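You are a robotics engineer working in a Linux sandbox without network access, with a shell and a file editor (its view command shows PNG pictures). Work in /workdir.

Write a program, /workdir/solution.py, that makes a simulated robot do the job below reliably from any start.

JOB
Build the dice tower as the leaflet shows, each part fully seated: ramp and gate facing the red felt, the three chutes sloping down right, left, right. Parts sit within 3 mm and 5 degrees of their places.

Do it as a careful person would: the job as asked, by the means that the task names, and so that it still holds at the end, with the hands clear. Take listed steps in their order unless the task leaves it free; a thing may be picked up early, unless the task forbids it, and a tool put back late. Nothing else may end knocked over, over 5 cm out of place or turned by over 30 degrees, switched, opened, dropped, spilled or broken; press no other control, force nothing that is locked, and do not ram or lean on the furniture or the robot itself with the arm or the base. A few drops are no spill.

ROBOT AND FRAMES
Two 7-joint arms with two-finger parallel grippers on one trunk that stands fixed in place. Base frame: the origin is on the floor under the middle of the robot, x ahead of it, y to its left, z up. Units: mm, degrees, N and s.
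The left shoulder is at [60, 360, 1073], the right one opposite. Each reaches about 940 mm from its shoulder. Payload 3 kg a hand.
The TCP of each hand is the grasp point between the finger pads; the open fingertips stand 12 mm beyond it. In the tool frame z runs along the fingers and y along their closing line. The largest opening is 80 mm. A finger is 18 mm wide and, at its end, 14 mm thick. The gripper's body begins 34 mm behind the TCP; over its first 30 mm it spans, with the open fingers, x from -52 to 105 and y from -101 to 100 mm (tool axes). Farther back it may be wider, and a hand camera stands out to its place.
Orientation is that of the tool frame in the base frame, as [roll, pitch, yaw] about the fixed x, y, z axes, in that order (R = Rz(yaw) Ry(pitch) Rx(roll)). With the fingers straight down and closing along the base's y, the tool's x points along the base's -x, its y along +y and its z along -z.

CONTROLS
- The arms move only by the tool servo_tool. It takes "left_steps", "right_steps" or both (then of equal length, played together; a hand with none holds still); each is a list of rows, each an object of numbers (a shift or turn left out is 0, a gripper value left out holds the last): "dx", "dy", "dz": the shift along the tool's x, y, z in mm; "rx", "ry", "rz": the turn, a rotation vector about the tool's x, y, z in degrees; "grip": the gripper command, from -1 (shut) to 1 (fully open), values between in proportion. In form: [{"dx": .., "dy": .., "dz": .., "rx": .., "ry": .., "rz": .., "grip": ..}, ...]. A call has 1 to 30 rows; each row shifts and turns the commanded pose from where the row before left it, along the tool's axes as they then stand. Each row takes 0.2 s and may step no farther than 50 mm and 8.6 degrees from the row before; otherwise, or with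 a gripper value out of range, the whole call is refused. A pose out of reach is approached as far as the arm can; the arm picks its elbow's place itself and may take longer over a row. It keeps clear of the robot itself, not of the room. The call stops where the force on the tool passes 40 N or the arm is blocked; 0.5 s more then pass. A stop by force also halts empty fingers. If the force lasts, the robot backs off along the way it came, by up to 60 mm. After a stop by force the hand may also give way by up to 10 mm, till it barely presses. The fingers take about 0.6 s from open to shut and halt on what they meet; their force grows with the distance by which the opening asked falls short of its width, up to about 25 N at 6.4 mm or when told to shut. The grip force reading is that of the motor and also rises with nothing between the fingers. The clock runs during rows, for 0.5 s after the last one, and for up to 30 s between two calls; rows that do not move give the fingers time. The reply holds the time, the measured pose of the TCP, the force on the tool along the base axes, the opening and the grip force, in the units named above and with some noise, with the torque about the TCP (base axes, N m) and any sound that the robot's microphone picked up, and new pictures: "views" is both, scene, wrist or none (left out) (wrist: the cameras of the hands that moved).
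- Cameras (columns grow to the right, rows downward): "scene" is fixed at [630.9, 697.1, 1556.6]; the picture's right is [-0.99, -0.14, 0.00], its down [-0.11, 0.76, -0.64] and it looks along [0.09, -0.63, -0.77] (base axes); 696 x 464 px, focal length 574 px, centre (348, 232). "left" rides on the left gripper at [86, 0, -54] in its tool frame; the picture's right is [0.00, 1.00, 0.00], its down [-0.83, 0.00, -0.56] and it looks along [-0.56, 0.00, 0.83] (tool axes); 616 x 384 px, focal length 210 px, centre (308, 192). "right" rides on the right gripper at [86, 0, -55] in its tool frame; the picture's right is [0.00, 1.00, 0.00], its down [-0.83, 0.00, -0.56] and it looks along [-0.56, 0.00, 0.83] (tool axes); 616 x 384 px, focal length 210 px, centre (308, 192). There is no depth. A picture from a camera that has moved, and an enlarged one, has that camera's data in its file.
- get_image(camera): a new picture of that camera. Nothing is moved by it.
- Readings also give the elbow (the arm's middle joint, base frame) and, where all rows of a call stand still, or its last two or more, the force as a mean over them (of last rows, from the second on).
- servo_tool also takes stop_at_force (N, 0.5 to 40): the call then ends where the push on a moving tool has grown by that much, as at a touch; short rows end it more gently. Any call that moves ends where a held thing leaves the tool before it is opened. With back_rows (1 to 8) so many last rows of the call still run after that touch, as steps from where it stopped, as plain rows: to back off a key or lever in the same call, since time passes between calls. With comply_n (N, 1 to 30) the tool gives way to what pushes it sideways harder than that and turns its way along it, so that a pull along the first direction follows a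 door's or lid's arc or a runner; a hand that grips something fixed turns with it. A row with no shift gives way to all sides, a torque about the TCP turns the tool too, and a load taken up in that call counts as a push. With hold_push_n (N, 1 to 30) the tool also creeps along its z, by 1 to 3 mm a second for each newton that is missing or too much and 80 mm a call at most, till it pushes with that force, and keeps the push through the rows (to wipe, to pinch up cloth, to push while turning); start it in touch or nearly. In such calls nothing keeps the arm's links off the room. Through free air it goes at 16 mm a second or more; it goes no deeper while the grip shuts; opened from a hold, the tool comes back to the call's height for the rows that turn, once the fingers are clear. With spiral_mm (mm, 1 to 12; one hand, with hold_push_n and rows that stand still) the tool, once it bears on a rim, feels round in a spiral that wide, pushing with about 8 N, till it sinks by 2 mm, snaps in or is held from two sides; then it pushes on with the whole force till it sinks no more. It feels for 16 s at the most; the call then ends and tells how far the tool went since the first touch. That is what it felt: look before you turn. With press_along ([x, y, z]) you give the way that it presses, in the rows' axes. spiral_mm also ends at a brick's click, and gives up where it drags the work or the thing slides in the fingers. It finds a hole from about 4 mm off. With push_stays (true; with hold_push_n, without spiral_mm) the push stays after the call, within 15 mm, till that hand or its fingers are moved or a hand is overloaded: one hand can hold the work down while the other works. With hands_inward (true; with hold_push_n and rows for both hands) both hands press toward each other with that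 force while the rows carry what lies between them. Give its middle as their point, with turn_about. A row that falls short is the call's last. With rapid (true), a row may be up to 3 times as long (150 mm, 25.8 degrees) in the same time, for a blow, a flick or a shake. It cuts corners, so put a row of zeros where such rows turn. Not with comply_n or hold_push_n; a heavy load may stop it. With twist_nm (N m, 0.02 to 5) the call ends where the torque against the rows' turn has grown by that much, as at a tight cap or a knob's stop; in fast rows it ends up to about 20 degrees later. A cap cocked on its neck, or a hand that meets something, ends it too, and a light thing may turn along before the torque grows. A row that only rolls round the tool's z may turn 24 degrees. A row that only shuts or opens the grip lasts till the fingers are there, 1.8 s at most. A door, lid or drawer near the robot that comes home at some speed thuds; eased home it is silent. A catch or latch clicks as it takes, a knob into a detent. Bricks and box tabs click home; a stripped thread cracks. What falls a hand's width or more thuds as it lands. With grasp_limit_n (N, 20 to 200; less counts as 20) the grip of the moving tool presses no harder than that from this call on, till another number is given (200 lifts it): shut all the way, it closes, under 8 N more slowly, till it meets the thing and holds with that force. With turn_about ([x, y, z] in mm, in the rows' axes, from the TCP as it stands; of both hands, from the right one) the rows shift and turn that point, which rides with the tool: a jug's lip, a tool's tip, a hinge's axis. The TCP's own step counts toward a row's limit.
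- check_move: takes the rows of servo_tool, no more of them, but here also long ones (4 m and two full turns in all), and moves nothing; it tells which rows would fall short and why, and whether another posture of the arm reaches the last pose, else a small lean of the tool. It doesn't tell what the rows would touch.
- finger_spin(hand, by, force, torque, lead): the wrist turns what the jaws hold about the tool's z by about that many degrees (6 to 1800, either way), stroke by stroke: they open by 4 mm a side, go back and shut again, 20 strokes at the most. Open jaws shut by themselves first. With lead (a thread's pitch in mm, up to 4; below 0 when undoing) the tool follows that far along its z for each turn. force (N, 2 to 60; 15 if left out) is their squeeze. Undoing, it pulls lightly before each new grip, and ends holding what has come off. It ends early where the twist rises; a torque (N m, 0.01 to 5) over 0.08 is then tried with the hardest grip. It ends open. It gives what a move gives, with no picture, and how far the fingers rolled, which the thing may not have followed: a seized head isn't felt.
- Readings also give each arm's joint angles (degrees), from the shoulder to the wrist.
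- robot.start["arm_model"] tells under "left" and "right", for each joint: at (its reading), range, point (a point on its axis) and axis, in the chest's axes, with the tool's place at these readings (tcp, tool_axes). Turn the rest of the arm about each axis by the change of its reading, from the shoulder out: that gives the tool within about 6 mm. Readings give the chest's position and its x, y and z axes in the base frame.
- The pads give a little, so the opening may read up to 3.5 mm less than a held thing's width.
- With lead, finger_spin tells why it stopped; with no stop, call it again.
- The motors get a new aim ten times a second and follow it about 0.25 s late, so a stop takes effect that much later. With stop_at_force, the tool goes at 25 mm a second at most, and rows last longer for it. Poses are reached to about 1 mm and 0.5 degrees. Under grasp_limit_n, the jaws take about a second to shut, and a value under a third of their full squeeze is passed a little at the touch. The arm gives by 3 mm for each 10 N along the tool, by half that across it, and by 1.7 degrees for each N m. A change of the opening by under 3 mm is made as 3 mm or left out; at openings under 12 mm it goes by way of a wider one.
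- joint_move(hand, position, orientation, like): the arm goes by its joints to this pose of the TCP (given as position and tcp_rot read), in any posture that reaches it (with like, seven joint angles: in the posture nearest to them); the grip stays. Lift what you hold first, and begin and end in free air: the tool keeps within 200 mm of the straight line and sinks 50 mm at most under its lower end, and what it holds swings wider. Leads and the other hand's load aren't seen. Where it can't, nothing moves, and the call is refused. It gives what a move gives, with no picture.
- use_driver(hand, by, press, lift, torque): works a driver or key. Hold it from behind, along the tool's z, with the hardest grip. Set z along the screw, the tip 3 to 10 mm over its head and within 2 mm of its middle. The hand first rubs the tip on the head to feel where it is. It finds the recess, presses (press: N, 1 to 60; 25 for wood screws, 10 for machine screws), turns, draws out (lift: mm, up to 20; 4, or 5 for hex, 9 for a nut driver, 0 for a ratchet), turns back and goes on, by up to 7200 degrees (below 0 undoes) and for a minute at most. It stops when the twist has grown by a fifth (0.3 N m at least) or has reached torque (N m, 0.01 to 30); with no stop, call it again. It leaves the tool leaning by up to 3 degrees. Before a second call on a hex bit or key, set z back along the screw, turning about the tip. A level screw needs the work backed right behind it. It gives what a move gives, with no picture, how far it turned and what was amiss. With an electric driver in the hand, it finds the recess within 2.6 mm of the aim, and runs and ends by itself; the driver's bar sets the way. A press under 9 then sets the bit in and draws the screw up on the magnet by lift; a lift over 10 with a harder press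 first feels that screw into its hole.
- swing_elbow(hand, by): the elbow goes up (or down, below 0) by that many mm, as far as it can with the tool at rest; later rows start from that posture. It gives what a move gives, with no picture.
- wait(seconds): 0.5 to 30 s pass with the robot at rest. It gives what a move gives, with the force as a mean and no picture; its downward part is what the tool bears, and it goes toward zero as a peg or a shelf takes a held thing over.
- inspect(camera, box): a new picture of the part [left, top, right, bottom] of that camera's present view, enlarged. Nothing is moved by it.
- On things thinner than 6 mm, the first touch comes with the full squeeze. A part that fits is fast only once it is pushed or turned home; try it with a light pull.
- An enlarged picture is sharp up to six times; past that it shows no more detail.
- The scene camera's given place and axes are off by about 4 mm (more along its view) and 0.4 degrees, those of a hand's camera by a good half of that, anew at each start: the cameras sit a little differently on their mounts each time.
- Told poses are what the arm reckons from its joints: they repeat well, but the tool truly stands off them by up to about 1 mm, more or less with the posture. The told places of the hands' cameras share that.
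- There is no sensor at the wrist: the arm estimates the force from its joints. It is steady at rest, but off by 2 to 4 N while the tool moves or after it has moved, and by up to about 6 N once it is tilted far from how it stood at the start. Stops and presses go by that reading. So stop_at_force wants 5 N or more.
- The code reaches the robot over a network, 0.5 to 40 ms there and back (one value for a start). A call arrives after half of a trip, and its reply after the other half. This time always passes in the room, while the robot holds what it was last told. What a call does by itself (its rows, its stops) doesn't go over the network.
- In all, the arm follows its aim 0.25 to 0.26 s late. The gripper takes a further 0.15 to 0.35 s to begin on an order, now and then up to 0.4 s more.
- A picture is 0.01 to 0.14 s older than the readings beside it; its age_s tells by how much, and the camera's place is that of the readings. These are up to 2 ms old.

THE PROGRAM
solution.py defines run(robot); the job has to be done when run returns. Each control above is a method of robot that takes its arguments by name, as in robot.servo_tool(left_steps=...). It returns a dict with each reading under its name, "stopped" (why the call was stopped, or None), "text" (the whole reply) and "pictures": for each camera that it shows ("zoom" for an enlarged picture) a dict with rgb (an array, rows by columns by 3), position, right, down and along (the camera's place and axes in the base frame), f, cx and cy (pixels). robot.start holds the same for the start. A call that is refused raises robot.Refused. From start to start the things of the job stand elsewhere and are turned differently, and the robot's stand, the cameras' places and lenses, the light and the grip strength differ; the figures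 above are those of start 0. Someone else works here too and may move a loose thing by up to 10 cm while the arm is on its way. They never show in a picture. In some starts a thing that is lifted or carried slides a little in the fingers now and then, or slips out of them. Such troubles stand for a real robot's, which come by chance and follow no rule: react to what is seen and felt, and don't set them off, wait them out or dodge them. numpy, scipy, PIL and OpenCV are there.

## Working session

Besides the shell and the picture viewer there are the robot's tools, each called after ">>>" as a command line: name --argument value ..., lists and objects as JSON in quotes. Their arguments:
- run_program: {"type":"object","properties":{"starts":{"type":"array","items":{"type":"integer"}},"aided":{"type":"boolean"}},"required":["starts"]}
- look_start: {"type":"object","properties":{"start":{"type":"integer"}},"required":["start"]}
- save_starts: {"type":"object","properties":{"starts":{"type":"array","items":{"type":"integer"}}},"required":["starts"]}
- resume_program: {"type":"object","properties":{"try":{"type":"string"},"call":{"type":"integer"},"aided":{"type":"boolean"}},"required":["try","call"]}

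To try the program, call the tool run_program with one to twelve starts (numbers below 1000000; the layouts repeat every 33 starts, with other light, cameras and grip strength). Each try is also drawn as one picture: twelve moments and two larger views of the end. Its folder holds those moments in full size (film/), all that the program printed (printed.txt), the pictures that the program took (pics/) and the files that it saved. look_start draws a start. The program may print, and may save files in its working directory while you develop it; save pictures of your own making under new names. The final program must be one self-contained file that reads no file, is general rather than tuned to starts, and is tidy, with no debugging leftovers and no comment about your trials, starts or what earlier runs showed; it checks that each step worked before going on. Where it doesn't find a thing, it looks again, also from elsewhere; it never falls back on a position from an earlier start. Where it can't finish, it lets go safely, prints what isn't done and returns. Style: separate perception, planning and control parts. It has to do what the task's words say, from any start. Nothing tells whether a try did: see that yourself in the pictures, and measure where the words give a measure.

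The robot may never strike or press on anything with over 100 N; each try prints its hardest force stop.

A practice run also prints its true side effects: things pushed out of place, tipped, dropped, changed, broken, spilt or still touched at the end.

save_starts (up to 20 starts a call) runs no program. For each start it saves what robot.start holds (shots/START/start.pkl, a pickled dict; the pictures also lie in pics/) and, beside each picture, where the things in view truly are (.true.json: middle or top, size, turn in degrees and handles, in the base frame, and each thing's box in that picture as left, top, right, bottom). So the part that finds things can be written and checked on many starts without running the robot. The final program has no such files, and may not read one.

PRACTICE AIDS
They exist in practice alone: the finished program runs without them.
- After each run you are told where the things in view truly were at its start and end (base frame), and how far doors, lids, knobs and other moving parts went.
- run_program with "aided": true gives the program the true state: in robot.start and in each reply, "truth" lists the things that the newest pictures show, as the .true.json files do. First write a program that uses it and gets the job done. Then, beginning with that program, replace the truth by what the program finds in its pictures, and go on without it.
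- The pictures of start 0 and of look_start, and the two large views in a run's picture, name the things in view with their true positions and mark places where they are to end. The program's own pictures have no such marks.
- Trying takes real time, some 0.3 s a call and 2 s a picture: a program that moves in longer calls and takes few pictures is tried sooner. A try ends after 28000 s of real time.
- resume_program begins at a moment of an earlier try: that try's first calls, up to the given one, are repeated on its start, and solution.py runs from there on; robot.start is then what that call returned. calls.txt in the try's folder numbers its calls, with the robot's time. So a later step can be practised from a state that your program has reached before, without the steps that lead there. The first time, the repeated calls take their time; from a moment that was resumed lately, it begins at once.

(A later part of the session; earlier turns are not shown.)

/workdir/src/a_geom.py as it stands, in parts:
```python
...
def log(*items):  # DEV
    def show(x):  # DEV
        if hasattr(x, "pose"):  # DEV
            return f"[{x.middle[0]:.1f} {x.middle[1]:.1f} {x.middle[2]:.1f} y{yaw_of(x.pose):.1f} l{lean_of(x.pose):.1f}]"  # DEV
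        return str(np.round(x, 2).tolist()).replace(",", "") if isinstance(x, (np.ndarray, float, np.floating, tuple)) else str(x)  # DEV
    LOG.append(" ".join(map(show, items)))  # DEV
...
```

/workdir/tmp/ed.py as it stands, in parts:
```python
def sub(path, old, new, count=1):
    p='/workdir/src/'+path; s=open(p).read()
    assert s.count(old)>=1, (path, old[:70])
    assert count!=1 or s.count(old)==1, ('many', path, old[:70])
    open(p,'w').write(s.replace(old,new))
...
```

```bash
cd /workdir; cat src/d_find.py
```

```text
from c_see import *
#--


# ======================================================================================
# Perception: telling look-alike poses apart
# ======================================================================================

def cover_score(body, pictures, others):
    """How well the pixels that the body covers agree with those of its colour round it."""
    both = either = 0.0
    for picture in pictures:
        pixels = picture.project(apply(body.pose, body.shape.corners))
        low, high = np.maximum(pixels.min(0) - 3, 3), np.minimum(pixels.max(0) + 3, picture.size - 4)
        if (high - low).min() < 8:
            continue
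        pixels = np.stack(np.meshgrid(*np.linspace(low, high, 28).T), -1)
        suits = sample(picture.colour(body.shape.colour) * (1 - picture.colour("table")), pixels).ravel()
        rays = picture.rays(pixels).reshape(-1, 3)
        depth = body.cast(picture.origin, rays)[0]
        seen = picture.sees(picture.origin + rays * np.minimum(depth, 1000)[:, None], others)
        both += (suits * np.isfinite(depth))[seen].sum()
        either += np.maximum(suits, np.isfinite(depth))[seen].sum()
    return both / max(either, 1.0)


def is_missing(body, pictures, others):
    """Whether the pictures plainly show something else where the body should be."""
    points, suits = apply(body.pose, body.shape.core), []
    for picture in pictures:
        colours = np.max([picture.colour(name) for name in set(body.shape.paint)], 0)
        suits += list(sample(colours, picture.project(points)[None])[0, picture.sees(points, besides(others, body))])
    return len(suits) > 80 and np.mean(suits) < 0.45


def look_alikes(shape):
    """The turns that leave a part's outline much the same but not the part; first of all, no turn."""
    if shape is FENCE:
        return [np.eye(4), shift(z=shape.size[2]) @ turn("x", 180)]
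    return [turn("z", yaw) for yaw in range(0, 360, 90 if shape in (CHUTE, GATEHOUSE) else 360)]


def likenesses(body, pictures, others):
    """From 0 to 1, how well the pictures bear out each look-alike of the body."""
    others = besides(others, body)
    ways = [Body(body.shape, body.pose @ way) for way in look_alikes(body.shape)]
    shares, counts = np.transpose([match_score([way], pictures, others) for way in ways])
    edges = 0.35 + (shares - 0.35) * counts / max(counts.mean(), 1)
    covers = [cover_score(way, pictures, others) for way in ways]
    if body.shape.colour == "grey":  # the table that shows through an opening is grey as well
        covers = max(covers)
    return (edges + covers) / 2


def take_likeliest(body, pictures, others):
    """Turns the body to the look-alike that all looks so far bear out best. Returns its likeness in these pictures."""
    scores = likenesses(body, pictures, others)
    support = body.support + scores
    best = support.argmax()
    log("  ways", body.shape.name, scores - scores.max(), (support - support.max()) * 10) if len(scores) > 1 and len(pictures) == 1 else None  # DEV
    body.pose, body.support = body.pose @ look_alikes(body.shape)[best], np.roll(support, -best)
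    return scores[best]


def is_plain(body):
    """Whether the looks so far leave no doubt which way round the body lies."""
    return np.all(body.support[0] - body.support[1:] > 0.015)


# ======================================================================================
# Perception: finding the board, the base and the leaflet
# ======================================================================================

def level_grid(middle, half, cell, z):
    axes = [m + np.arange(-h, h + cell / 2, cell) for m, h in zip(middle[:2], np.broadcast_to(half, 2))]
    return np.stack(np.meshgrid(*axes, [z], indexing="ij"), -1)[:, :, 0]


def balance_on_room(picture):
    """First guess at a camera's colour cast: the room is nearly grey."""
    red, blue, _ = picture.chroma()
    plain = np.abs(red + blue) < 0.25
    if plain.any():
        picture.camera.cast = np.array([np.median(red[plain]), np.median(blue[plain])]) - ROOM_CHROMA


def balance_on_board(pictures, world):
    """Takes the cameras' colour casts from the mat, and the table's colour from round it."""
    grid = level_grid(world.board.middle, 340, 6, world.board.top)
    beyond = world.beyond(grid)
    for camera in {picture.camera for picture in pictures}:
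        mat, table = [], []
        for picture in (picture for picture in pictures if picture.camera is camera):
            pixels = picture.project(grid)
            chroma, seen = sample(np.dstack(picture.chroma()[:2]), pixels), picture.contains(pixels)
            mat.append(chroma[seen & (beyond < -10) & (sample(picture.colour("green"), pixels) > 0.3)])
            table.append(chroma[seen & (np.abs(beyond - 32) < 18) & (sample(picture.colour("grey"), pixels) > 0.3)])
        if min(sum(map(len, mat)), sum(map(len, table))) > 100:
            camera.cast = np.median(np.vstack(mat), 0) - MAT_CHROMA
            camera.table = np.median(np.vstack(table), 0)


def find_patch(pictures, colour, size, middle, half, heights, cell):
    """Pose of the level rectangle of that size which best explains that colour in the pictures, or None."""
    offsets = level_grid((0, 0), cell * (np.hypot(*size) // (2 * cell) + 1), cell, 0)[..., :2]
    stamps = {yaw: np.clip((size / 2 - np.abs(offsets @ turn("z", yaw)[:2, :2])).min(-1) / cell + 0.5, 0, 1)
              for yaw in range(0, 180, 4)}
    best_score, best = 0.0, None
    for z in heights:
        grid = level_grid(middle, half, cell, z)
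        votes = np.zeros(grid.shape[:2], np.float32)
        for picture in pictures:
            pixels, depth = picture.project(grid), np.maximum(apply(inverse(picture.pose), grid)[..., 2], 50)
            area = max(picture.origin[2] - z, 0) * picture.focal ** 2 / depth ** 3
            votes += (sample(picture.colour(colour), pixels) - 0.35) * area * picture.contains(pixels)
        for yaw, stamp in stamps.items():
            scores = cv2.filter2D(votes, -1, stamp, borderType=cv2.BORDER_CONSTANT)
            if scores.max() > best_score:
                best_score, best = scores.max(), shift(*grid.reshape(-1, 3)[scores.argmax()]) @ turn("z", yaw)
    return best


def find_board_roughly(pictures):
    where = find_patch(pictures, "green", BOARD.size[:2], (750, 0), (450, 700), range(600, 900, 15), 12)
    return None if where is None else Body(BOARD, where)


def find_board(pictures, world):
    """Sharpens what is known of the board's place."""
    board = world.board
    where = find_patch(pictures, "green", BOARD.size[:2], board.middle, 350, board.top + np.arange(-25, 26, 5), 6)
    board.pose = board.pose if where is None else where
    fit([board], pictures, world.tower, doubt(10, (0.1, 0.1, 4)), (8, 4, 2, 1))
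    board.pose = levelled(board.pose)


def find_felt(pictures, board):
    return find_patch(pictures, "red", FELT.size[:2], board.middle, 280, [board.top + FLOOR], 4)


def find_base(pictures, world):
    """The base's pose: near where it was last seen or else by its felt. None if it doesn't show."""
    def tried(where):
        built = [Body(step.shape, where @ step.place) for step in LEAFLET_STEPS[:len(world.built)]]
        tower = [Body(BASE, where)] + built
        return fit(tower, pictures, (), doubt((8, 8, 4), (0.3, 0.3, 8)), (6, 3, 1.5, 0.8)), tower[0].pose

    found = [tried(levelled(world.base.pose))] if world.base else []
    felt = find_felt(pictures, world.board)
    if felt is not None:
        found += [tried(felt @ turn("z", yaw) @ shift(0, -FELT.middle[1], -FLOOR)) for yaw in (0, 180)]
    score, where = max(found, key=lambda pair: pair[0], default=(0.0, None))
    log(" base", np.array([f[0] for f in found]))
    return where if score > 0.35 else None


def find_leaflet(pictures, board):
    """The leaflet: the leaning plane behind the board on which the pictures agree."""
    grid = board.middle + np.stack(np.mgrid[130:430:4, -360:360:4, 10:300:4], -1).reshape(75, -1, 3)
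    total, squares, views = np.zeros((3, *grid.shape[:2]), np.float32)
    for picture in pictures:
        tone, pixels = picture.tone.mean(2), picture.project(grid)
        detail = np.tanh((cv2.GaussianBlur(tone, (0, 0), 1.2) - cv2.GaussianBlur(tone, (0, 0), 5)) / 0.06)
        seen = picture.contains(pixels) * sample(ndimage.minimum_filter(picture.unblocked(), 11), pixels)
        value = sample(detail, pixels) * seen
        total, squares, views = total + value, squares + value ** 2, views + seen
    agreeing = ((total ** 2 - squares) / np.maximum(views * (views - 1), 6)).ravel()
    points = grid.reshape(-1, 3)[np.argsort(-agreeing)[:6000]]
    planes = []
    for yaw, lean in itertools.product(np.arange(-30, 31, 1.5), range(14, 41, 2)):
        frame = shift(*board.middle) @ turn("z", yaw) @ turn("y", lean)
        votes = np.bincount((apply(inverse(frame), points)[:, 0] / 3).astype(int).clip(0))
        votes = np.convolve(votes, [1, 2, 1], "same") * (np.arange(len(votes)) > 30)
        planes.append((votes.max(), frame @ shift(3 * votes.argmax() + 1.5)))
    frame = max(planes, key=lambda plane: plane[0])[1]
    local = apply(inverse(frame), points)
    right, left = np.percentile(local[np.abs(local[:, 0]) < 4, 1], (3, 97))
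    foot = (board.top - frame[2, 3]) / frame[2, 2] - 10
    return Body(Blocks([box((-4, 4), (right - 55, left + 55), (z, z + 8)) for z in foot + np.arange(0, 340, 8)]), frame)


# ======================================================================================
# Perception: finding the parts
# ======================================================================================

class Evidence:
    """How surely the cells of a space hold each part colour, or an edge: it must show so from all sides."""

    CELL, KINDS = 3.0, ("orange", "purple", "grey", "edge")

    def __init__(self, pictures, world, middle, half, top):
        self.relief, self.level = Relief(world.board, world.tower), world.board.top
        self.low = np.r_[middle[:2] - half, self.level - 15]
        axes = [np.arange(low, high, self.CELL) for low, high in zip(self.low, np.r_[middle[:2] + half, top])]
        grid = np.stack(np.meshgrid(*axes, indexing="ij"), -1).reshape(len(axes[0]), -1, 3)
        sums, views = np.zeros((*grid.shape[:2], 4), np.float32), np.zeros(grid.shape[:2], np.float32)
        for picture in pictures:
            pixels, telling = picture.project(grid), self._telling(picture, world.tower)
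            telling = sample(telling, pixels) * picture.contains(pixels)
            sums += sample(self._votes(picture), pixels) * telling[..., None]
            views += telling
        shares = (sums / np.maximum(views, 3)[..., None]).clip(0, 1).reshape(*map(len, axes), 4)
        self.cells = {name: np.pad(shares[1:-1, 1:-1, 1:-1, k], 1) for k, name in enumerate(self.KINDS)}

    @staticmethod
    def _telling(picture, known):
        """1 for the pixels that show neither the hand nor one of the known bodies."""
        telling = picture.unblocked()
        for body in known:
            telling *= 1 - picture.outline([body]) * np.max([picture.colour(name) for name in set(body.shape.paint)], 0)
        return telling

    def _votes(self, picture):
        empty = np.maximum(picture.colour("green"), picture.colour("table"))
        votes = [1.3 * picture.colour(name) * (1 - empty) - 0.3 - 2.5 * empty for name in self.KINDS[:3]]
        contrast = sum(cv2.Sobel(picture.tone, -1, *way) ** 2 for way in ((1, 0), (0, 1))).sum(2)
        edge = cv2.dilate(contrast / (contrast + 0.2) * picture.colour("grey"), np.ones((3, 3)))
        return np.dstack(votes + [1.6 * edge - 0.6])

    def at(self, kind, points):
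        cells = self.cells[kind]
        index = ((points - self.low) / self.CELL + 0.5).astype(int).clip(0, np.array(cells.shape) - 1)
        return cells[index[..., 0], index[..., 1], index[..., 2]]

    def spots(self, shape):
        """Where, seen from above, something like the shape stands."""
        depth = ndimage.gaussian_filter(self.cells[shape.colour].sum(2).clip(0, 8) * self.CELL, 16 / self.CELL)
        if shape.colour != "grey":
            return self.low[:2] + self.CELL * np.argwhere((depth == ndimage.maximum_filter(depth, 11)) & (depth > 2))
        edges = ndimage.gaussian_filter(self.cells["edge"][:, :, 10:].max(2), 16 / self.CELL)
        likely = ((depth > 2) | (edges > 0.3))[::2, ::2]
        places, suits = self.low[:2] + 2 * self.CELL * np.argwhere(likely), np.zeros(likely.shape)
        suits[likely] = np.max([self.weigh(shape, turn("z", yaw)[:3, :3], places)[0] for yaw in range(0, 90, 15)], 0)
        return self.low[:2] + 2 * self.CELL * np.argwhere((suits == ndimage.maximum_filter(suits, 9)) & (suits > 0.2))

    def weigh(self, shape, rotations, places):
        """Sets the shape down with its middle over each place. Returns how well it suits, and its middles."""
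        def placed(points):
            return (points - shape.middle) @ np.swapaxes(rotations, -1, -2) + middles[..., None, :]

        middles = np.concatenate([places, np.zeros_like(places[..., :1])], -1)
        middles[..., 2] = -self.relief.headroom(placed(shape.feet))
        core, halo = placed(shape.core), placed(shape.halo)
        suits = self.at(shape.colour, core).mean(-1) - self.at(shape.colour, halo).mean(-1)
        if shape.colour == "grey":
            edges = placed(shape.edges[::len(shape.edges) // 150])
            upper = edges[..., 2] > middles[..., 2:]
            rims = (self.at("edge", edges) * upper).sum(-1) / upper.sum(-1) - self.at("edge", halo).mean(-1)
            suits = 0.6 * (suits + rims)
        return suits, middles

    def climb(self, shape, spot, rest):
        """A few poses near that spot and that way up which suit the evidence, each with its merit."""
        random = np.random.default_rng(0)
        rotations = np.array([(turn("z", yaw) @ rest)[:3, :3] for yaw in range(0, 360, 30)])
        places, level = np.tile(spot, (len(rotations), 1)), self.level + apply(rest, shape.middle)[2]
        for step, spread in enumerate(np.geomspace(9, 1, 14)):
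            scatter = random.normal(0, spread, (len(places), 20, 5)) * (np.arange(20) > 0)[:, None]
            scatter[..., 2:4] *= random.random((len(places), 20, 1)) < 0.4
            turns = Rotation.from_rotvec(scatter[..., 2:].reshape(-1, 3), degrees=True).as_matrix()
            tried = turns.reshape(-1, 20, 3, 3) @ rotations[:, None]
            suits, middles = self.weigh(shape, tried, places[:, None] + scatter[..., :2])
            merit = suits - 0.2 * np.tanh((middles[..., 2] - level).clip(0) / 8)
            rows = np.argsort(-merit.max(1))[:max(14 - 2 * step, 5)]
            best = rows, merit.argmax(1)[rows]
            rotations, middles, merit = tried[best], middles[best], merit[best]
            places = middles[:, :2]
        return [(value, pose(rotation, middle - rotation @ shape.middle))
                for value, rotation, middle in zip(merit, rotations, middles)]

    def guesses(self, shape, spot):
        """The likeliest poses of the shape near that spot; an upright one is given the lead."""
        found = [(merit + 0.1 * (rest[2, 2] > 0.9), where) for rest in shape.rests()
                 for merit, where in self.climb(shape, spot, rest)]
        found.sort(key=lambda guess: -guess[0])
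        poses = []
        for merit, where in found:
            if merit > max(0.35, found[0][0] - 0.22) and not any(same_outside(shape, where, other) for other in poses):
                poses.append(where)
        return poses[:6]


def same_outside(shape, first, second):
    """Whether the shape fills about the same space at both poses, the same way up."""
    corners = apply(inverse(first) @ second, shape.corners)
    return first[:3, 2] @ second[:3, 2] > 0.95 and shape.hull.outside(corners).max() < 6


def overlap(first, second):
    return (first.shape.hull.outside(apply(inverse(first.pose) @ second.pose, second.shape.core)) < 0).mean()


CANDS = []  # DEV
def find_loose_parts(wanted, pictures, world, margin, hints=()):
    """Bodies for as many of the wanted shapes as the pictures show. hints: bodies worth trying."""
    board = world.board
    spaces = [(board.middle, np.abs(board.pose[:2, :3]) @ BOARD_SIZE / 2 + margin, board.top + 90)]
    spaces += [(body.middle, 85, world.height + 70) for body in world.built[1:2]]
    guesses = []
    for space in spaces:
        evidence = Evidence(pictures, world, *space)
        guesses += [Body(shape, where) for shape in dict.fromkeys(wanted)
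                    for spot in evidence.spots(shape) for where in evidence.guesses(shape, spot)]
    candidates = []
    for body in guesses + list(hints):
        fit([body], pictures, world.tower, doubt(5, 8), (3.5, 1.5))
        candidates.append((take_likeliest(body, pictures, world.tower) + 0.02 * body.pose[2, 2], body))
    found, missing = [], list(wanted)
    CANDS[:] = candidates  # DEV
    for score, body in sorted(candidates, key=lambda candidate: -candidate[0]):
        if score > 0.42 and body.shape in missing and all(overlap(other, body) < 0.15 for other in found):
            missing.remove(body.shape)
            found.append(body)
    for body in found:
        body.support = 0.0
        fit([body], pictures, world.tower + found, doubt(2, 4), (1.5, 0.8))
        take_likeliest(body, pictures, world.tower + found)
        log(" found", body.shape.name, body, body.support)
    return found


def find_in_hand(body, picture, others):
    """Fits a held part to the picture: it may have slid or swung between the pads. Returns whether it shows."""
    tool, believed = picture.tool, body.pose
    pads, down = tool @ shift(z=PAD_MIDDLE), tool[:3, 3] - drawn_out(tool, 1)[:3, 3]
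    prior = doubt((5, 1.5, 5), (0.6, 9, 0.6), tool[:3, :3])
    poses, scores = [], []
    for swing, slide in [(0, 0)] + list(itertools.product((0, -14, 14, -28, 28, -45, 45), (0, 7, 14, 21))):
        body.pose = pads @ turn("y", swing) @ inverse(pads) @ shift(*slide * down) @ believed
        fit([body], [picture], others, prior, (4, 2, 1, 0.4) if poses else (3, 1, 0.4))
        poses.append(body.pose)
        scores.append((*match_score([body], [picture], others, 0.5), cover_score(body, [picture], others)))
        if scores[0][0] > 0.6 and np.all(np.less(gap(poses[0], believed), 2.5)):
            break
    shares, counts, covers = np.transpose(scores)
    unmoved = np.arange(len(poses)) == 0
    best = np.argmax(1.5 * (shares - 0.3) * counts / max(counts.mean(), 1) + covers + 0.1 * unmoved)
    body.pose = poses[best] if shares[best] > 0.42 else believed
    log("  in hand", shares[best], covers[best], len(poses), twist_between(inverse(tool) @ believed, inverse(tool) @ poses[best]) * [1, 1, 1, 57.3, 57.3, 57.3])
    return shares[best] > 0.42


def find_tower_again(world, picture):
    """Fits the base and what stands on it, as one, to a close picture. Returns whether they show."""
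    tower, believed = world.tower, levelled(world.tower[0].pose)
    move_together(tower, believed)
    fit(tower, [picture], world.loose, doubt((3, 3, 1), (0.2, 0.2, 2)), (3.5, 1.2, 0.5, 0.4))
    shows = match_score(tower, [picture], world.loose, 0.7)[0] > 0.36
    log("  tower", match_score(tower, [picture], world.loose, 0.7)[0], twist_between(believed, tower[0].pose) * [1, 1, 1, 57.3, 57.3, 57.3])
    if not shows:
        move_together(tower, believed)
    return shows
```

```bash
cd /workdir; ls runs | tail -20; ls runs/019_start90 runs/019_start90/pics | head -30; cat runs/019_start90/printed.txt; cat runs/019_start97/printed.txt; cat tmp/mk.sh tmp/ed.py
```

```text
017_start63
017_start65
018_start38
018_start39
018_start41
018_start45
018_start46
018_start51
018_start62
018_start65
019_start66
019_start67
019_start68
019_start87
019_start88
019_start89
019_start90
019_start91
019_start97
019_start98
runs/019_start90:
calls.txt
film
film.png
pics
printed.txt
solution.py

runs/019_start90/pics:
000_left.json
000_left.png
000_right.json
000_right.png
000_scene.json
000_scene.png
001_left.json
001_left.png
002_right.json
002_right.png
003_scene.json
003_scene.png
011_left.json
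011_left.png
012_zoom.json
012_zoom.png
016_left.json
016_left.png
017_zoom.json
017_zoom.png
020_left.json
Looking again: the base is not in sight
Looking again: the chute has been moved
Looking again: the gatehouse has been moved
Looking again: the gatehouse has been moved
Looking again: the gatehouse has been moved
Looking again: the gatehouse has been moved
Looking again: the gatehouse has been moved
Looking again: the gatehouse has been moved
Looking again: the gatehouse has been moved
Looking again: the gatehouse has been moved
Looking again: the fence or the place for it doesn't show as expected
While setting down: the fence is not where it should be
Looking again: the base is not in sight
Looking again: the base is not in sight
Looking again: the base is not in sight
Looking again: the base is not in sight
Looking again: the base is not in sight
Not done: fence
cd /workdir/src; python3 ../tmp/build.py a_geom.py b_kit.py c_see.py d_find.py e_arm.py f_plan.py g_act.py h_job.py z_dev.py; cd ..; python3 -c "import solution" && wc -l solution.py
def sub(path, old, new, count=1):
    p='/workdir/src/'+path; s=open(p).read()
    assert s.count(old)>=1, (path, old[:70])
    assert count!=1 or s.count(old)==1, ('many', path, old[:70])
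    open(p,'w').write(s.replace(old,new))
def between(path, start, end, new):
    p='/workdir/src/'+path; s=open(p).read()
    i=s.index(start); j=s.index(end,i+1) if end else len(s)
    open(p,'w').write(s[:i]+new+s[j:])
```

View /workdir/runs/019_start90/film.png

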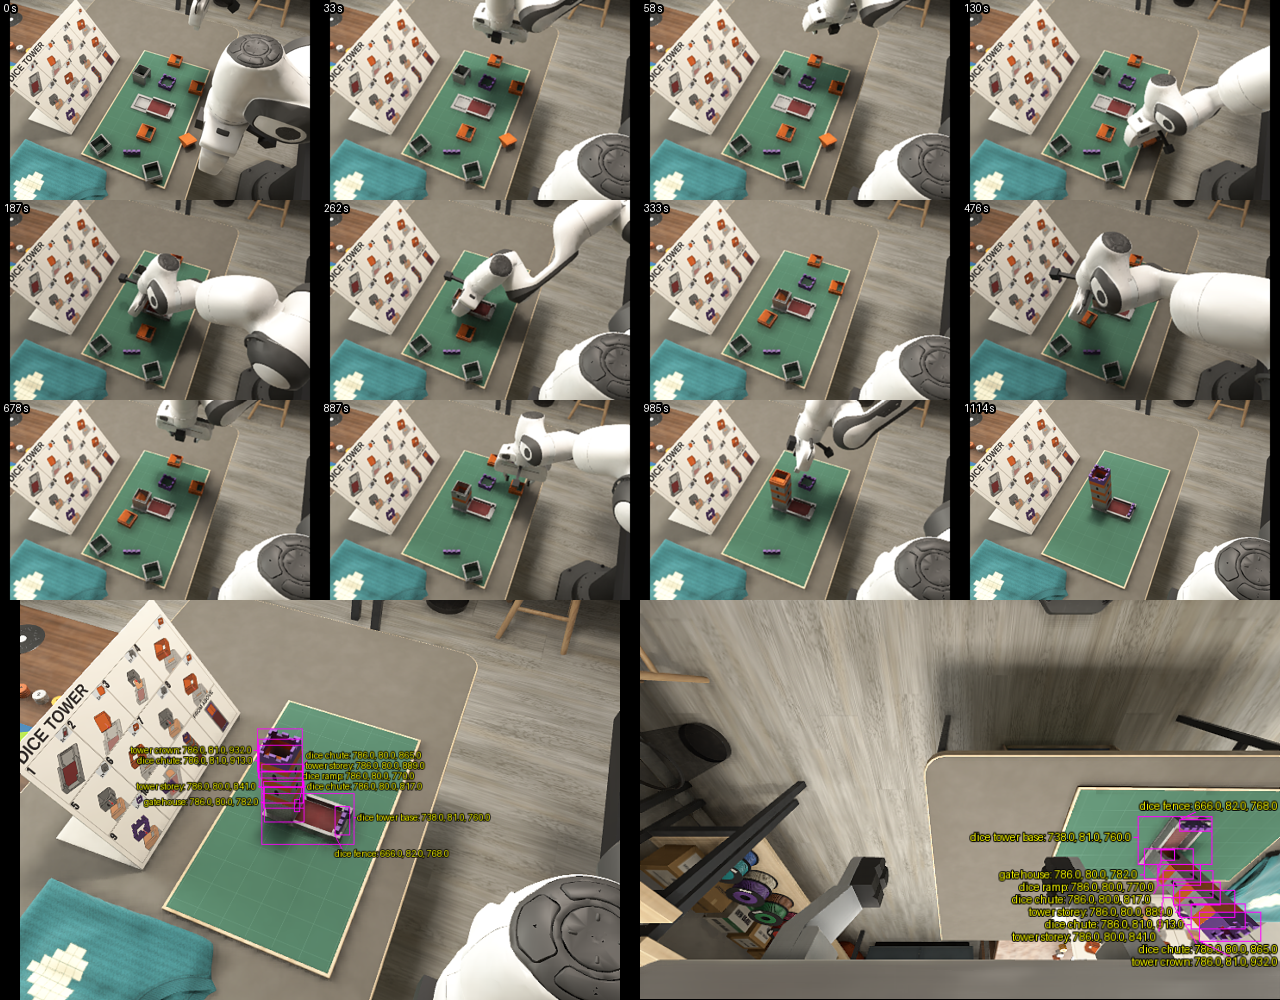

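```bash
cd /workdir; grep -n "" runs/019_start90/calls.txt | sed -n 1,140p | cut -c1-150
```

```text
1:1 0.2 s get_image
2:2 0.2 s get_image
3:3 0.3 s get_image
4:4 1.3 s check_move
5:5 4.5 s servo_tool
6:6 4.5 s check_move
7:7 5.6 s servo_tool
8:8 5.6 s check_move
9:9 7.8 s servo_tool
10:10 7.8 s get_image
11:11 7.9 s inspect
12:12 7.9 s check_move
13:13 11.4 s servo_tool
14:14 11.5 s get_image
15:15 11.6 s inspect
16:16 11.6 s check_move
17:17 14.7 s servo_tool
18:18 14.8 s get_image
19:19 14.9 s inspect
20:20 14.9 s check_move
21:21 20.4 s servo_tool
22:22 20.5 s get_image
23:23 20.6 s inspect
24:24 20.6 s check_move
25:25 24.4 s servo_tool
26:26 24.4 s check_move
27:27 25.5 s servo_tool
28:28 25.6 s check_move
29:29 29.1 s servo_tool
30:30 29.1 s get_image
31:31 29.2 s inspect
32:32 29.3 s check_move
33:33 32.8 s servo_tool
34:34 32.9 s get_image
35:35 33.0 s inspect
36:36 33.0 s check_move
37:37 36.3 s servo_tool
38:38 36.4 s get_image
39:39 36.5 s inspect
40:40 38.4 s check_move
41:41 39.5 s servo_tool
42:42 39.5 s check_move
43:43 45.3 s servo_tool
44:44 45.3 s get_image
45:45 45.4 s inspect
46:46 45.5 s check_move
47:47 49.0 s servo_tool
48:48 49.0 s get_image
49:49 49.1 s inspect
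50:50 49.2 s check_move
51:51 52.5 s servo_tool
52:52 52.5 s get_image
53:53 52.6 s inspect
54:54 52.7 s check_move
55:55 55.0 s servo_tool
56:56 55.0 s get_image
57:57 55.2 s inspect
58:58 55.2 s check_move
59:59 58.1 s servo_tool
60:60 58.2 s get_image
61:61 58.3 s inspect
62:62 58.3 s check_move
63:63 62.1 s servo_tool
64:64 62.1 s get_image
65:65 62.2 s inspect
66:66 62.2 s check_move
67:67 65.2 s servo_tool
68:68 65.2 s check_move
69:69 66.3 s servo_tool
70:70 66.4 s check_move
71:71 68.9 s servo_tool
72:72 68.9 s get_image
73:73 69.0 s inspect
74:74 69.1 s check_move
75:75 72.6 s servo_tool
76:76 72.6 s get_image
77:77 72.8 s inspect
78:78 72.8 s check_move
79:79 76.0 s servo_tool
80:80 76.0 s get_image
81:81 76.1 s inspect
82:82 76.2 s check_move
83:83 81.7 s servo_tool
84:84 81.7 s get_image
85:85 81.8 s inspect
86:86 81.9 s check_move
87:87 84.6 s servo_tool
88:88 84.6 s get_image
89:89 84.8 s inspect
90:90 84.8 s check_move
91:91 88.8 s servo_tool
92:92 88.8 s get_image
93:93 88.9 s inspect
94:94 89.0 s check_move
95:95 91.7 s servo_tool
96:96 91.7 s get_image
97:97 91.9 s inspect
98:98 121.9 s check_move
99:99 122.0 s check_move
100:100 122.0 s check_move
101:101 125.5 s servo_tool
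102:102 126.6 s servo_tool
103:103 126.7 s get_image
104:104 126.7 s inspect
105:105 129.9 s servo_tool
106:106 131.6 s servo_tool
107:107 133.7 s servo_tool
108:108 133.7 s inspect
109:109 133.8 s check_move
110:110 138.0 s servo_tool
111:111 141.9 s servo_tool
112:112 141.9 s inspect
113:113 144.9 s servo_tool
114:114 145.0 s inspect
115:115 147.5 s servo_tool
116:116 149.0 s wait
117:117 151.1 s servo_tool
118:118 154.0 s servo_tool
119:119 154.1 s check_move
120:120 156.4 s servo_tool
121:121 156.4 s inspect
122:122 159.8 s servo_tool
123:123 159.9 s inspect
124:124 162.2 s servo_tool
125:125 163.8 s wait
126:126 166.5 s servo_tool
127:127 166.5 s check_move
128:128 168.9 s servo_tool
129:129 168.9 s inspect
130:130 171.7 s servo_tool
131:131 171.7 s inspect
132:132 174.3 s servo_tool
133:133 175.9 s wait
134:134 178.6 s servo_tool
135:135 178.6 s check_move
136:136 180.9 s servo_tool
137:137 181.0 s inspect
138:138 184.0 s servo_tool
139:139 184.0 s inspect
140:140 186.8 s servo_tool
```

```bash
cd /workdir; cat src/z_dev.py; sed -n 1,140p src/c_see.py
```

```text
#--


import pickle, time, traceback
_run, _init = run, Job.__init__
_JOB = []
def _keep(self, robot):
    _JOB[:] = [self]; _init(self, robot)
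Job.__init__ = _keep
def _snap():
    j = _JOB[0]; w = j.world
    b = lambda x: None if x is None else (getattr(x.shape, "name", None) or x.shape.blocks, x.pose.copy(), x.support)
    return dict(board=b(w.board), base=b(w.base), leaflet=b(w.leaflet), built=[b(x) for x in w.built], loose=[b(x) for x in w.loose],
                arms={h: dict(tool=a.tool, opening=a.opening, grasp=a.grasp, width=a.width, held=w.loose.index(a.held) if a.held in w.loose else None,
                              mount=a.camera.mount.copy(), cast=a.camera.cast.copy(), table=a.camera.table.copy()) for h, a in j.arms.items()})
class _Rec:
    def __init__(self, robot):
        self._r, self.start, self.Refused, self.calls, self.snaps = robot, robot.start, robot.Refused, [], {}
    def __getattr__(self, name):
        def call(**k):
            try: r = getattr(self._r, name)(**k)
            except self.Refused as e:
                LOG.append(f"REFUSED {name} {e}"); raise
            if r.get("pictures"): self.snaps[len(self.calls)] = _snap(); LOG.append(f"    #{len(self.calls)} {name}")
            if r.get("truth"): LOG.append("    #truth " + str([(t["name"], t.get("middle"), t.get("turn")) for t in r["truth"]])[:1500])
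            for key in r:
                if "sound" in key or "hear" in key: LOG.append(f"  SOUND {key} {r[key]}")
            self.calls.append((name, k, r))
            return r
        return call
def run(robot):
    rec = _Rec(robot); t0 = time.process_time()
    try: _run(rec)
    except Exception: LOG.append(traceback.format_exc()); print(traceback.format_exc()[-700:])
    LOG.append(f"cpu {time.process_time() - t0:.0f}")
    open("log.txt", "w").write("\n".join(LOG) + "\n")
    pickle.dump((robot.start, rec.calls, rec.snaps), open("calls.pkl", "wb"))
from b_kit import *
#--


# ======================================================================================
# Perception: pictures
# ======================================================================================

MAT_CHROMA = np.array([-0.38, -0.16])  # log(red / green) and log(blue / green) in neutral light
ROOM_CHROMA = np.array([0.03, -0.06])


def soft(value, width):
    """Near 1 where the value is above zero, near 0 below."""
    return 0.5 + 0.5 * np.tanh(value / width)


class Camera:
    """What has been learnt of a camera: the error of its told place and its colour cast."""

    def __init__(self):
        self.mount = np.eye(4)
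        self.cast = np.zeros(2)
        self.table = ROOM_CHROMA


class Picture:
    """A picture, its camera's pose and the robot's hand in it."""

    def __init__(self, data, camera, tool=None, opening=0.0):
        right = unit(np.asarray(data["right"], float))
        along = unit(data["along"] - right * (right @ data["along"]))
        position = data["position"] if tool is None else apply(tool, LENS[:3, 3])
        self.told = pose(np.c_[right, np.cross(along, right), along], position)
        self.camera, self.tool = camera, tool
        self.focal, self.centre = float(data["f"]), np.array([data["cx"], data["cy"]]) - 0.5
        self.rgb = np.asarray(data["rgb"], np.float32)
        self.size = np.array(self.rgb.shape[1::-1])
        self.tone = cv2.GaussianBlur(np.sqrt(self.rgb + 8) / 6, (0, 0), 0.6)
        self.hand = None
        if tool is not None:
            blocks = hand_boxes(opening)[:2 * len(FINGER) + 1]
            padded = [block + np.sign(block - block.mean(0)) * [1.5, 0.5, 1.5] for block in blocks]
            self.hand = Body(Blocks(padded), tool)
        self._colours = {}

    @property
    def pose(self):
        return self.told @ self.camera.mount

    @property
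    def origin(self):
        return self.pose[:3, 3]

    def project(self, points):
        local = apply(inverse(self.pose), points)
        return local[..., :2] / np.maximum(local[..., 2:], 1e-3) * self.focal + self.centre

    def rays(self, pixels):
        flat = (np.asarray(pixels) - self.centre) / self.focal
        return unit(np.concatenate([flat, np.ones_like(flat[..., :1])], -1)) @ self.pose[:3, :3].T

    def contains(self, pixels):
        return np.all((pixels > 2) & (pixels < self.size - 3), axis=-1)

    def sees(self, points, others):
        """Which points are in the picture, and hidden neither by those bodies nor by the hand."""
        seen = self.contains(self.project(points))
        for other in list(others) + [self.hand] * (self.hand is not None):
            if seen.any():
                seen[seen] = ~other.hides(self.origin, points[seen])
        return seen

    def outline(self, bodies):
        """Mask of the pixels that the bodies cover."""
        mask = np.zeros(self.size[::-1], np.uint8)
        for body in bodies:
            for block in body.shape.blocks:
                pixels = self.project(apply(body.pose, block)).clip(-20000, 20000)
                cv2.fillConvexPoly(mask, cv2.convexHull(pixels.round().astype(np.int32)), 1)
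        return mask > 0

    def chroma(self):
        logs = np.log(cv2.GaussianBlur(self.rgb, (0, 0), 0.8) + 12)
        return logs[..., 0] - logs[..., 1], logs[..., 2] - logs[..., 1], logs.mean(2)

    def colour(self, name):
        """For each pixel, from 0 to 1, how well it suits that colour."""
        key = (*self.camera.cast, *self.camera.table)
        if key not in self._colours:
            red, blue, _ = self.chroma()
            off_table = np.hypot(red - self.camera.table[0], blue - self.camera.table[1])
            red, blue = red - self.camera.cast[0], blue - self.camera.cast[1]
            glaring = soft(self.rgb[..., 0] - 205, 10) * soft(-0.205 - blue, 0.025)
            maps = {"orange": np.maximum(soft(red - 0.2, 0.08) * soft(-0.16 - blue, 0.05), glaring),
                    "purple": soft(blue - 0.13, 0.04) * soft(red + 0.25, 0.05),
                    "red": soft(red - 0.22, 0.06) * soft(0.15 - np.abs(blue), 0.04),
                    "green": soft(-0.23 - red, 0.05) * soft(-0.06 - blue, 0.03),
                    "grey": soft(0.22 - np.abs(red + 0.01), 0.05) * soft(0.2 - np.abs(blue + 0.06), 0.04),
                    "table": soft(0.035 - off_table, 0.012),
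                    "pale": soft(self.rgb.min(2) - 105, 25) * soft(red + 0.1, 0.05)}
            self._colours = {key: {name: value.astype(np.float32) for name, value in maps.items()}}
        return self._colours[key][name]

    def unblocked(self):
        """1 for the pixels that the robot's own hand leaves free, else 0."""
        return 1 - self.outline([self.hand] if self.hand else []).astype(np.float32)


def sample(image, pixels):
    """The image's values at an array (rows, columns, 2) of pixel positions."""
    return cv2.remap(image, np.ascontiguousarray(pixels, np.float32), None, cv2.INTER_LINEAR,
                     borderMode=cv2.BORDER_REPLICATE)


# ======================================================================================
# Perception: fitting a shape's edges to those in pictures
# ======================================================================================

class EdgeMatch:
    """A body's visible edge points in one picture, each with the picture's edges near it.

    offsets (mm across the edge) and strengths (0 to 1) hold a few candidates for each point.
    """

    CANDIDATES = 5

    def __init__(self, body, picture, others, reach):
        self.picture = picture
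        points, tangents = apply(body.pose, body.shape.edges), body.shape.tangents @ body.pose[:3, :3].T
        seen = picture.sees(points, besides(others, body))
        for other in besides(others, body):
            if other.middle[2] > body.middle[2] and np.linalg.norm(other.middle - body.middle) < 55:
                seen &= other.shape.outside(apply(inverse(other.pose), points + UP)) > 0.8
        self.points = points[:0]
        if seen.any():
            self._keep_visible(body, points[seen], tangents[seen])
        if len(self.points):
            self._find_edges(body.shape, reach)
```

```bash
cd /workdir/tmp; python - <<'E'
from ed import *
sub('d_find.py', """    return len(suits) > 80 and np.mean(suits) < 0.45
""", """    if len(suits) > 80 and np.mean(suits) < 0.65: log("  missing?", body.shape.name, len(suits), np.mean(suits))  # DEV
    return len(suits) > 80 and np.mean(suits) < 0.45
""")
E
bash mk.sh
```

```text
2003 solution.py
```

>>> run_program --starts '[90,97]'

```text
start 90: the program ran to its end; ended at 475 s after 318 calls; force stops 0; side effects: none; picture: runs/020_start90/film.png
truly, at the start (base frame, mm): dice tower base middle [739.0, 81.0, 760.0], turned -91.0 degrees; dice ramp middle [570.0, 166.0, 763.0], turned 49.0 degrees; gatehouse middle [839.0, -35.0, 777.0], turned -97.0 degrees; dice chute middle [719.0, 198.0, 761.0], turned -179.0 degrees; tower storey middle [642.0, 325.0, 767.0], turned 127.0 degrees; dice chute middle [739.0, -174.0, 761.0], turned -177.0 degrees; tower storey middle [848.0, 305.0, 767.0], turned 154.0 degrees; dice chute middle [607.0, -67.0, 761.0], turned -177.0 degrees; tower crown middle [729.0, -47.0, 762.0], turned -5.0 degrees; dice fence middle [735.0, 286.0, 763.0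], turned 22.0 degrees; dice tower work board middle [742.0, 81.0, 744.0], turned -91.0 degrees
truly, at the end (base frame, mm): dice tower base middle [739.0, 81.0, 760.0], turned -91.0 degrees; dice ramp middle [787.0, 81.0, 770.0], turned -91.0 degrees; gatehouse middle [786.0, 81.0, 782.0], turned -91.0 degrees; dice chute middle [786.0, 81.0, 817.0], turned -91.0 degrees; tower storey middle [786.0, 81.0, 889.0], turned -1.0 degrees; dice chute middle [787.0, 81.0, 913.0], turned -91.0 degrees; tower storey middle [787.0, 81.0, 841.0], turned 179.0 degrees; dice chute middle [787.0, 81.0, 865.0], turned 89.0 degrees; tower crown middle [786.0, 80.0, 932.0], turned -91.0 degrees; dice fence middle [666.0, 83.0, 768.0], turned 89.0 degrees
Looking again: the base is not in sight

start 97: the program ran to its end; ended at 808 s after 512 calls; force stops 0; side effects: tower gate on the floor; tower chute0 on the floor; tower storey0 on the floor; tower chute1 on the floor; tower storey1 on the floor; tower chute2 on the floor; picture: runs/020_start97/film.png
truly, at the start (base frame, mm): dice tower base middle [609.0, 58.0, 760.0], turned 96.0 degrees; dice ramp middle [561.0, 163.0, 765.0], turned -21.0 degrees; gatehouse middle [827.0, -51.0, 777.0], turned -93.0 degrees; dice chute middle [721.0, 228.0, 761.0], turned -52.0 degrees; tower storey middle [816.0, 174.0, 767.0], turned -80.0 degrees; dice chute middle [789.0, -203.0, 761.0], turned -160.0 degrees; tower storey middle [842.0, 317.0, 767.0], turned -5.0 degrees; dice chute middle [628.0, -38.0, 761.0], turned 21.0 degrees; tower crown middle [729.0, -55.0, 762.0], turned -82.0 degrees; dice fence middle [739.0, 112.0, 763.0], turned 101.0 degrees
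truly, at the end (base frame, mm): dice tower base middle [534.0, 143.0, 756.0], turned 117.0 degrees; dice ramp middle [491.0, 121.0, 758.0], turned 117.0 degrees; gatehouse middle [590.0, 289.0, 28.0], turned 73.0 degrees; dice chute middle [349.0, -30.0, 23.0], turned 63.0 degrees; tower storey middle [422.0, -52.0, 18.0], turned -67.0 degrees; dice chute middle [374.0, 10.0, 12.0], turned -70.0 degrees; tower storey middle [272.0, 38.0, 18.0], turned 180.0 degrees; dice chute middle [521.0, 285.0, 12.0], turned -116.0 degrees; tower crown middle [182.0, 8.0, 59.0], turned -92.0 degrees; dice fence middle [596.0, 175.0, 776.0], turned 116.0 degrees
Looking again: the fence has been moved
Looking again: the fence or the place for it doesn't show as expected
While setting down: the fence is not where it should be
Looking again: the base is not in sight
Looking again: the base is not in sight
Looking again: the base is not in sight
Looking again: the base is not in sight
Looking again: the base is not in sight
Not done: fence
```

```bash
cd /workdir; n=$(grep -n "^FENCE" runs/020_start97/log.txt | head -1 | cut -d: -f1); sed -n "$n,\$p" runs/020_start97/log.txt | cut -c1-260 | head -130; grep -n "missing?" runs/020_start90/log.txt runs/020_start97/log.txt
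```

```text
FENCE fence [740.2 112.1 761.5 y101.4 l0.1] left final [0.0 0.0 33.5] lean 0 0 yaw -169 -174
   move l 25 [-0.74 -0.12 -0.79 -0.19 0.31 -0.13]  [-0.7 1.2 0.4] 76.4 [12 51 11 82 -11 49 -143]
    #254 get_image
    #255 inspect
  part 0.85 [-0.98 0.99 -0.27 0.25 0.34 -0.05]
  ways fence [0.0 -0.38] [0.0 -5.03]
   move l 10 [0.34 -0.07 -0.09 0.21 -0.2 0.02]  [-0.1 0.5 0.1] 76.4 [12 54 10 81 -12 47 -142]
   shut 57.3 36.3 
   move l 8 [0.2 0.3 0.5 0.0 0.0 0.0]  [0.3 -0.1 -1.9] 57.3 [13 50 9 82 -10 49 -143]
    #259 inspect
  in hand 0.75 0.99 1 [0.43 -0.43 -0.41 0.04 0.43 0.06]
   move l 9 [-0.06 0.3 -0.49 -0.08 -0.03 0.02]  [0.4 0.8 -0.2] 57.3 [15 42 12 93 -11 46 -142]
    #262 inspect
  in hand 0.7 0.99 1 [-0.05 -0.13 -0.13 0.05 -0.45 -0.03]
  tower 0.72 [0.64 1.86 -1.25 0.0 0.11 0.49]
   move l 12 [0.31 0.0 0.26 -0.11 0.24 0.07]  [0.4 1.5 1.2] 57.3 [15 45 12 93 -12 43 -141]
    #264 inspect
  in hand 0.72 1.0 1 [0.06 0.1 0.02 0.03 0.08 0.01]
  tower 0.73 [0.05 -0.4 -0.13 -0.01 0.17 0.06]
   move l 19 [0.97 -0.5 3.2 -0.05 0.01 -0.1]  [-3.6 3.9 2.5] 57.3 [15 48 11 92 -13 42 -141]
  rubs [-0.63 -0.89 2.4]
   move l 7 [0.77 -1.9 3.3 -0.4 -0.43 -0.3]  [-2.7 2.5 1.2] 57.3 [15 48 12 92 -13 41 -141]
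  seat [0 0] [-2.23 -0.77 2.5] -0.3 0.59
   move l 15 [-1.6 2.0 -6.7 0.19 0.12 0.3]  [-0.8 0.2 -2.7] 57.3 [14 42 13 94 -12 44 -141]
   move l 5 [-0.08 -0.31 -0.1 0.25 0.04 0.1]  [-0.8 -1.2 -3.9] 57.3 [14 42 13 94 -12 46 -141]
    #270 inspect
  in hand 0.54 0.93 29 [6.06 -0.05 -0.8 0.03 14.81 -0.01]
  tower 0.08 [-0.34 1.2 0.1 0.02 0.0 0.91]
TROUBLE the fence or the place for it doesn't show as expected
  SOUND heard thud, thud, thud, thud
   move l 8 [0.1 0.0 0.6 0.09 0.11 -0.1]  [-0.5 1.0 -2.6] 57.3 [15 40 12 94 -10 48 -142]
   move l 14 [-0.48 -0.31 0.34 0.14 -0.06 -0.1]  [-0.8 0.2 -1.9] 57.3 [3 32 13 115 5 45 -138]
    #274 inspect
  in hand 0.56 0.92 29 [-0.2 -0.02 0.11 -0.06 0.52 0.02]
   move l 12 [0.24 0.67 1.21 -0.14 0.1 0.32] stopped in row 12 (left hand): the force on the tool changed by as much as was asked; the  [0.1 0.6 2.1] 57.3 [3 36 13 114 4 43 -138]
   move l 7 [0.44 0.57 6.71 -0.14 0.1 0.32] stopped in row 4 (left hand): the force on the tool changed by as much as was asked; the c [0.1 0.3 1.3] 57.3 [3 36 13 114 4 43 -138]
   move l 7 [-0.7 -1.0 -0.55 0.08 0.05 -0.03]  [-0.6 1.6 -3.0] 78.2 [2 32 14 114 5 45 -138]
    #281 inspect
  part 0.1 [0.11 -0.83 0.45 -0.23 -0.56 -0.18]
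TROUBLE2 the fence is not where it should be
   move l 10 [-0.6 0.8 0.39 -0.0 0.0 0.0]  [0.2 1.2 -1.0] 78.2 [-1 13 17 109 8 69 -137]
   move l 40 [0.15 -0.26 0.31 0.0 0.1 -0.3]  [-0.3 -0.2 -0.6] 78.2 [9 13 2 108 1 67 10]
    #288 get_image
   move l 18 [-0.48 0.69 -0.02 -0.1 -0.1 0.17]  [-0.7 0.8 0.8] 78.2 [4 28 7 98 -21 58 -68]
    #291 get_image
   move l 15 [0.89 -0.58 0.31 0.12 -0.18 -0.26]  [-0.3 2.5 -1.4] 78.2 [-1 31 19 96 -35 35 -132]
    #294 get_image
   move l 70 [0.31 -0.16 -0.0 -0.0 0.2 0.5]  [1.3 1.4 0.0] 78.2 [25 17 4 108 -12 42 37]
    #299 get_image
   move l 15 [1.0 0.5 -0.6 0.1 -0.2 -0.1]  [0.4 -0.2 0.4] 78.2 [6 -32 -17 147 -10 64 -4]
   move r 3 [0.3 0.1 -0.1 0.0 -0.0 0.1]  [-1.3 2.5 0.2] 75.7 [-15 -31 3 147 2 64 -14]
   move r 14 [0.45 -0.56 0.21 -0.2 -0.2 -0.17]  [-2.2 2.1 -0.3] 79.6 [3 21 22 98 -5 69 27]
    #307 get_image
   move r 20 [-0.28 -0.21 -0.11 0.3 0.39 -0.1]  [-0.7 1.6 0.2] 79.6 [-3 31 28 94 -30 67 -53]
    #310 get_image
   move r 16 [-0.49 -0.02 -0.6 -0.11 -0.19 0.26]  [-0.2 0.1 -0.2] 79.6 [-9 32 38 99 -49 40 -120]
    #313 get_image
 base [0.03 0.2 0.1]
TROUBLE the base is not in sight
   move r 5 [0.0 0.0 -0.66 0.0 0.0 -0.1]  [-0.1 0.1 -0.2] 79.6 [-9 32 38 99 -49 40 -120]
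   move r 31 [-0.48 0.49 1.21 -0.3 0.1 -0.06]  [-2.5 2.2 -1.3] 79.6 [4 20 24 100 -5 69 29]
    #319 get_image
   move r 18 [0.19 0.64 -0.56 0.4 0.1 -0.13]  [-0.7 1.0 0.9] 79.6 [-3 29 30 96 -30 68 -51]
    #322 get_image
   move r 18 [-0.42 0.23 -0.14 -0.11 -0.19 0.06]  [-0.6 0.8 -1.1] 79.6 [-10 30 41 100 -48 44 -119]
    #325 get_image
   move r 16 [-0.35 -0.6 0.43 0.06 -0.07 0.13]  [-0.1 1.2 -0.8] 79.6 [12 25 40 99 -38 70 -64]
    #328 get_image
   move r 16 [-0.05 -0.8 -0.12 0.14 -0.01 0.13]  [-1.2 0.9 0.1] 79.6 [-12 26 30 110 -44 48 -85]
    #331 get_image
   move r 17 [0.07 1.16 -0.11 -0.32 0.16 -0.37]  [0.4 1.8 0.0] 79.6 [-10 1 30 132 -3 56 -7]
    #334 get_image
   elbow [-10.0 1.0 30.0 132.0 -3.0 56.0 -7.0] [-10.0 1.0 30.0 132.0 -3.0 56.0 -7.0] 
   move r 11 [1.0 -0.3 -0.2 0.2 -0.1 0.4]  [-1.3 2.7 -0.2] 79.6 [-24 -31 11 147 6 64 -18]
   move l 3 [0.2 0.2 -0.2 -0.0 -0.0 0.1]  [-0.5 0.3 -0.9] 78.2 [6 -32 -17 147 -10 64 -4]
   move l 10 [-1.08 -1.01 0.58 -0.0 0.0 -0.2]  [-1.1 0.2 0.4] 78.2 [17 11 -8 114 3 63 7]
    #343 get_image
   move l 17 [0.29 0.14 -0.82 0.0 0.1 -0.07]  [-0.4 1.7 0.3] 78.2 [12 24 -4 103 -16 56 -73]
    #346 get_image
   move l 15 [-0.14 0.27 0.91 -0.07 -0.11 -0.04]  [-0.8 1.8 -1.5] 78.2 [5 26 10 102 -27 31 -136]
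    #349 get_image
   move l 69 [0.58 -0.01 -0.3 0.29 0.0 0.18]  [-0.5 2.1 -0.5] 78.2 [31 13 -4 114 -10 40 34]
    #354 get_image
   move l 26 [0.17 0.02 -1.55 -0.27 -0.07 0.23]  [-0.1 0.3 0.4] 78.2 [14 -2 -14 139 -6 50 -26]
    #357 get_image
   move l 17 [-0.03 -0.95 -0.22 -0.12 0.29 -0.27]  [-1.4 1.6 -0.9] 78.2 [9 23 -10 113 -18 30 -126]
    #360 get_image
   move l 13 [-0.68 -0.24 -1.17 0.09 -0.05 0.1]  [-0.3 1.3 -0.9] 78.2 [30 2 0 125 -25 55 -75]
    #363 get_image
 base [0.03 0.19 0.13]
TROUBLE the base is not in sight
   move l 5 [0.3 -0.4 -0.38 -0.0 -0.0 -0.1]  [-0.3 2.0 -0.8] 78.2 [30 2 0 125 -25 55 -75]
   move l 47 [-0.07 0.38 0.81 0.2 0.0 -0.03]  [0.3 -0.2 0.2] 78.2 [27 14 -13 108 5 67 12]
    #370 get_image
   move l 19 [-0.1 -0.37 -0.36 -0.3 -0.19 0.15]  [-0.3 0.2 0.3] 78.2 [19 26 -6 97 -14 61 -69]
    #373 get_image
   move l 23 [-0.13 0.26 -0.49 0.07 0.11 -0.16]  [0.3 1.3 -0.5] 78.2 [13 31 7 95 -27 35 -132]
    #376 get_image
   move l 76 [0.19 -0.92 -0.4 0.1 0.1 0.13]  [1.2 1.6 0.4] 78.2 [43 20 -12 104 -6 44 36]
    #381 get_image
   move l 24 [-0.01 0.31 -0.11 -0.01 -0.22 -0.01]  [0.6 0.4 0.7] 78.2 [27 -2 -19 136 -5 54 -19]
    #384 get_image
   move l 21 [0.29 0.14 -0.82 -0.13 0.15 0.1]  [0.0 1.4 -0.6] 78.2 [20 24 -15 110 -15 34 -121]
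    #387 get_image
   move l 14 [-0.07 0.05 -0.67 -0.01 -0.21 -0.27]  [-0.1 2.2 1.4] 78.2 [41 9 -6 116 -22 59 -72]
    #390 get_image
   move l 19 [-1.3 -0.4 1.3 0.4 0.1 0.2]  [0.6 -0.4 -1.9] 78.2 [13 -34 -22 147 -14 65 0]
   move r 3 [-0.2 0.1 0.0 0.0 -0.0 0.0]  [-2.1 1.5 -0.8] 79.6 [-24 -31 10 147 6 64 -18]
   move r 12 [1.43 -0.72 -0.92 0.1 -0.1 -0.41]  [-2.1 1.1 -0.9] 79.6 [-11 20 32 106 -8 65 25]
    #397 get_image
   move r 18 [0.0 -0.57 0.78 -0.4 0.19 0.15]  [-0.7 0.5 -1.6] 79.6 [-15 29 38 101 -35 66 -53]
    #400 get_image
   move r 14 [-0.31 -0.28 0.56 0.09 -0.01 0.04]  [-0.4 1.7 -1.1] 79.6 [-24 30 50 105 -52 41 -122]
    #403 get_image
   move r 14 [-0.54 -0.01 0.03 0.11 -0.28 0.3]  [-0.6 1.1 0.0] 79.6 [-4 19 50 110 -39 65 -66]
    #406 get_image
   move r 18 [-1.14 -1.31 -1.12 0.06 -0.07 -0.57]  [-1.2 0.1 -0.1] 79.6 [-25 25 37 112 -46 47 -88]
    #409 get_image
   move r 16 [-0.41 0.25 0.75 0.04 0.14 0.19]  [-2.0 2.2 -0.8] 79.6 [-26 0 39 135 -3 53 -16]
    #412 get_image
 base [0.03 0.18 0.13]
TROUBLE the base is not in sight
   move r 3 [0.1 -0.1 -0.1 -0.0 -0.0 0.1]  [-2.0 2.2 -0.9] 79.6 [-26 0 39 135 -3 53 -16]
   move r 11 [0.05 -0.06 -0.49 -0.2 0.2 0.03]  [-2.3 1.7 -0.6] 79.6 [-5 35 37 83 -17 76 34]
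    #417 get_image
   move r 21 [0.02 -0.21 0.34 0.2 -0.1 -0.07]  [-0.8 1.1 -0.8] 79.6 [-7 44 41 78 -41 78 -50]
    #420 get_image
   move r 14 [0.51 0.58 -0.09 -0.08 0.11 -0.14]  [-1.1 2.3 -1.2] 79.6 [-12 47 50 84 -62 52 -118]
    #423 get_image
   move r 16 [-0.72 -1.25 0.13 0.09 0.2 0.07]  [-0.5 1.2 -0.6] 79.6 [6 39 51 86 -50 78 -64]
runs/020_start97/log.txt:125:  missing? fence 175 0.38999998569488525
```

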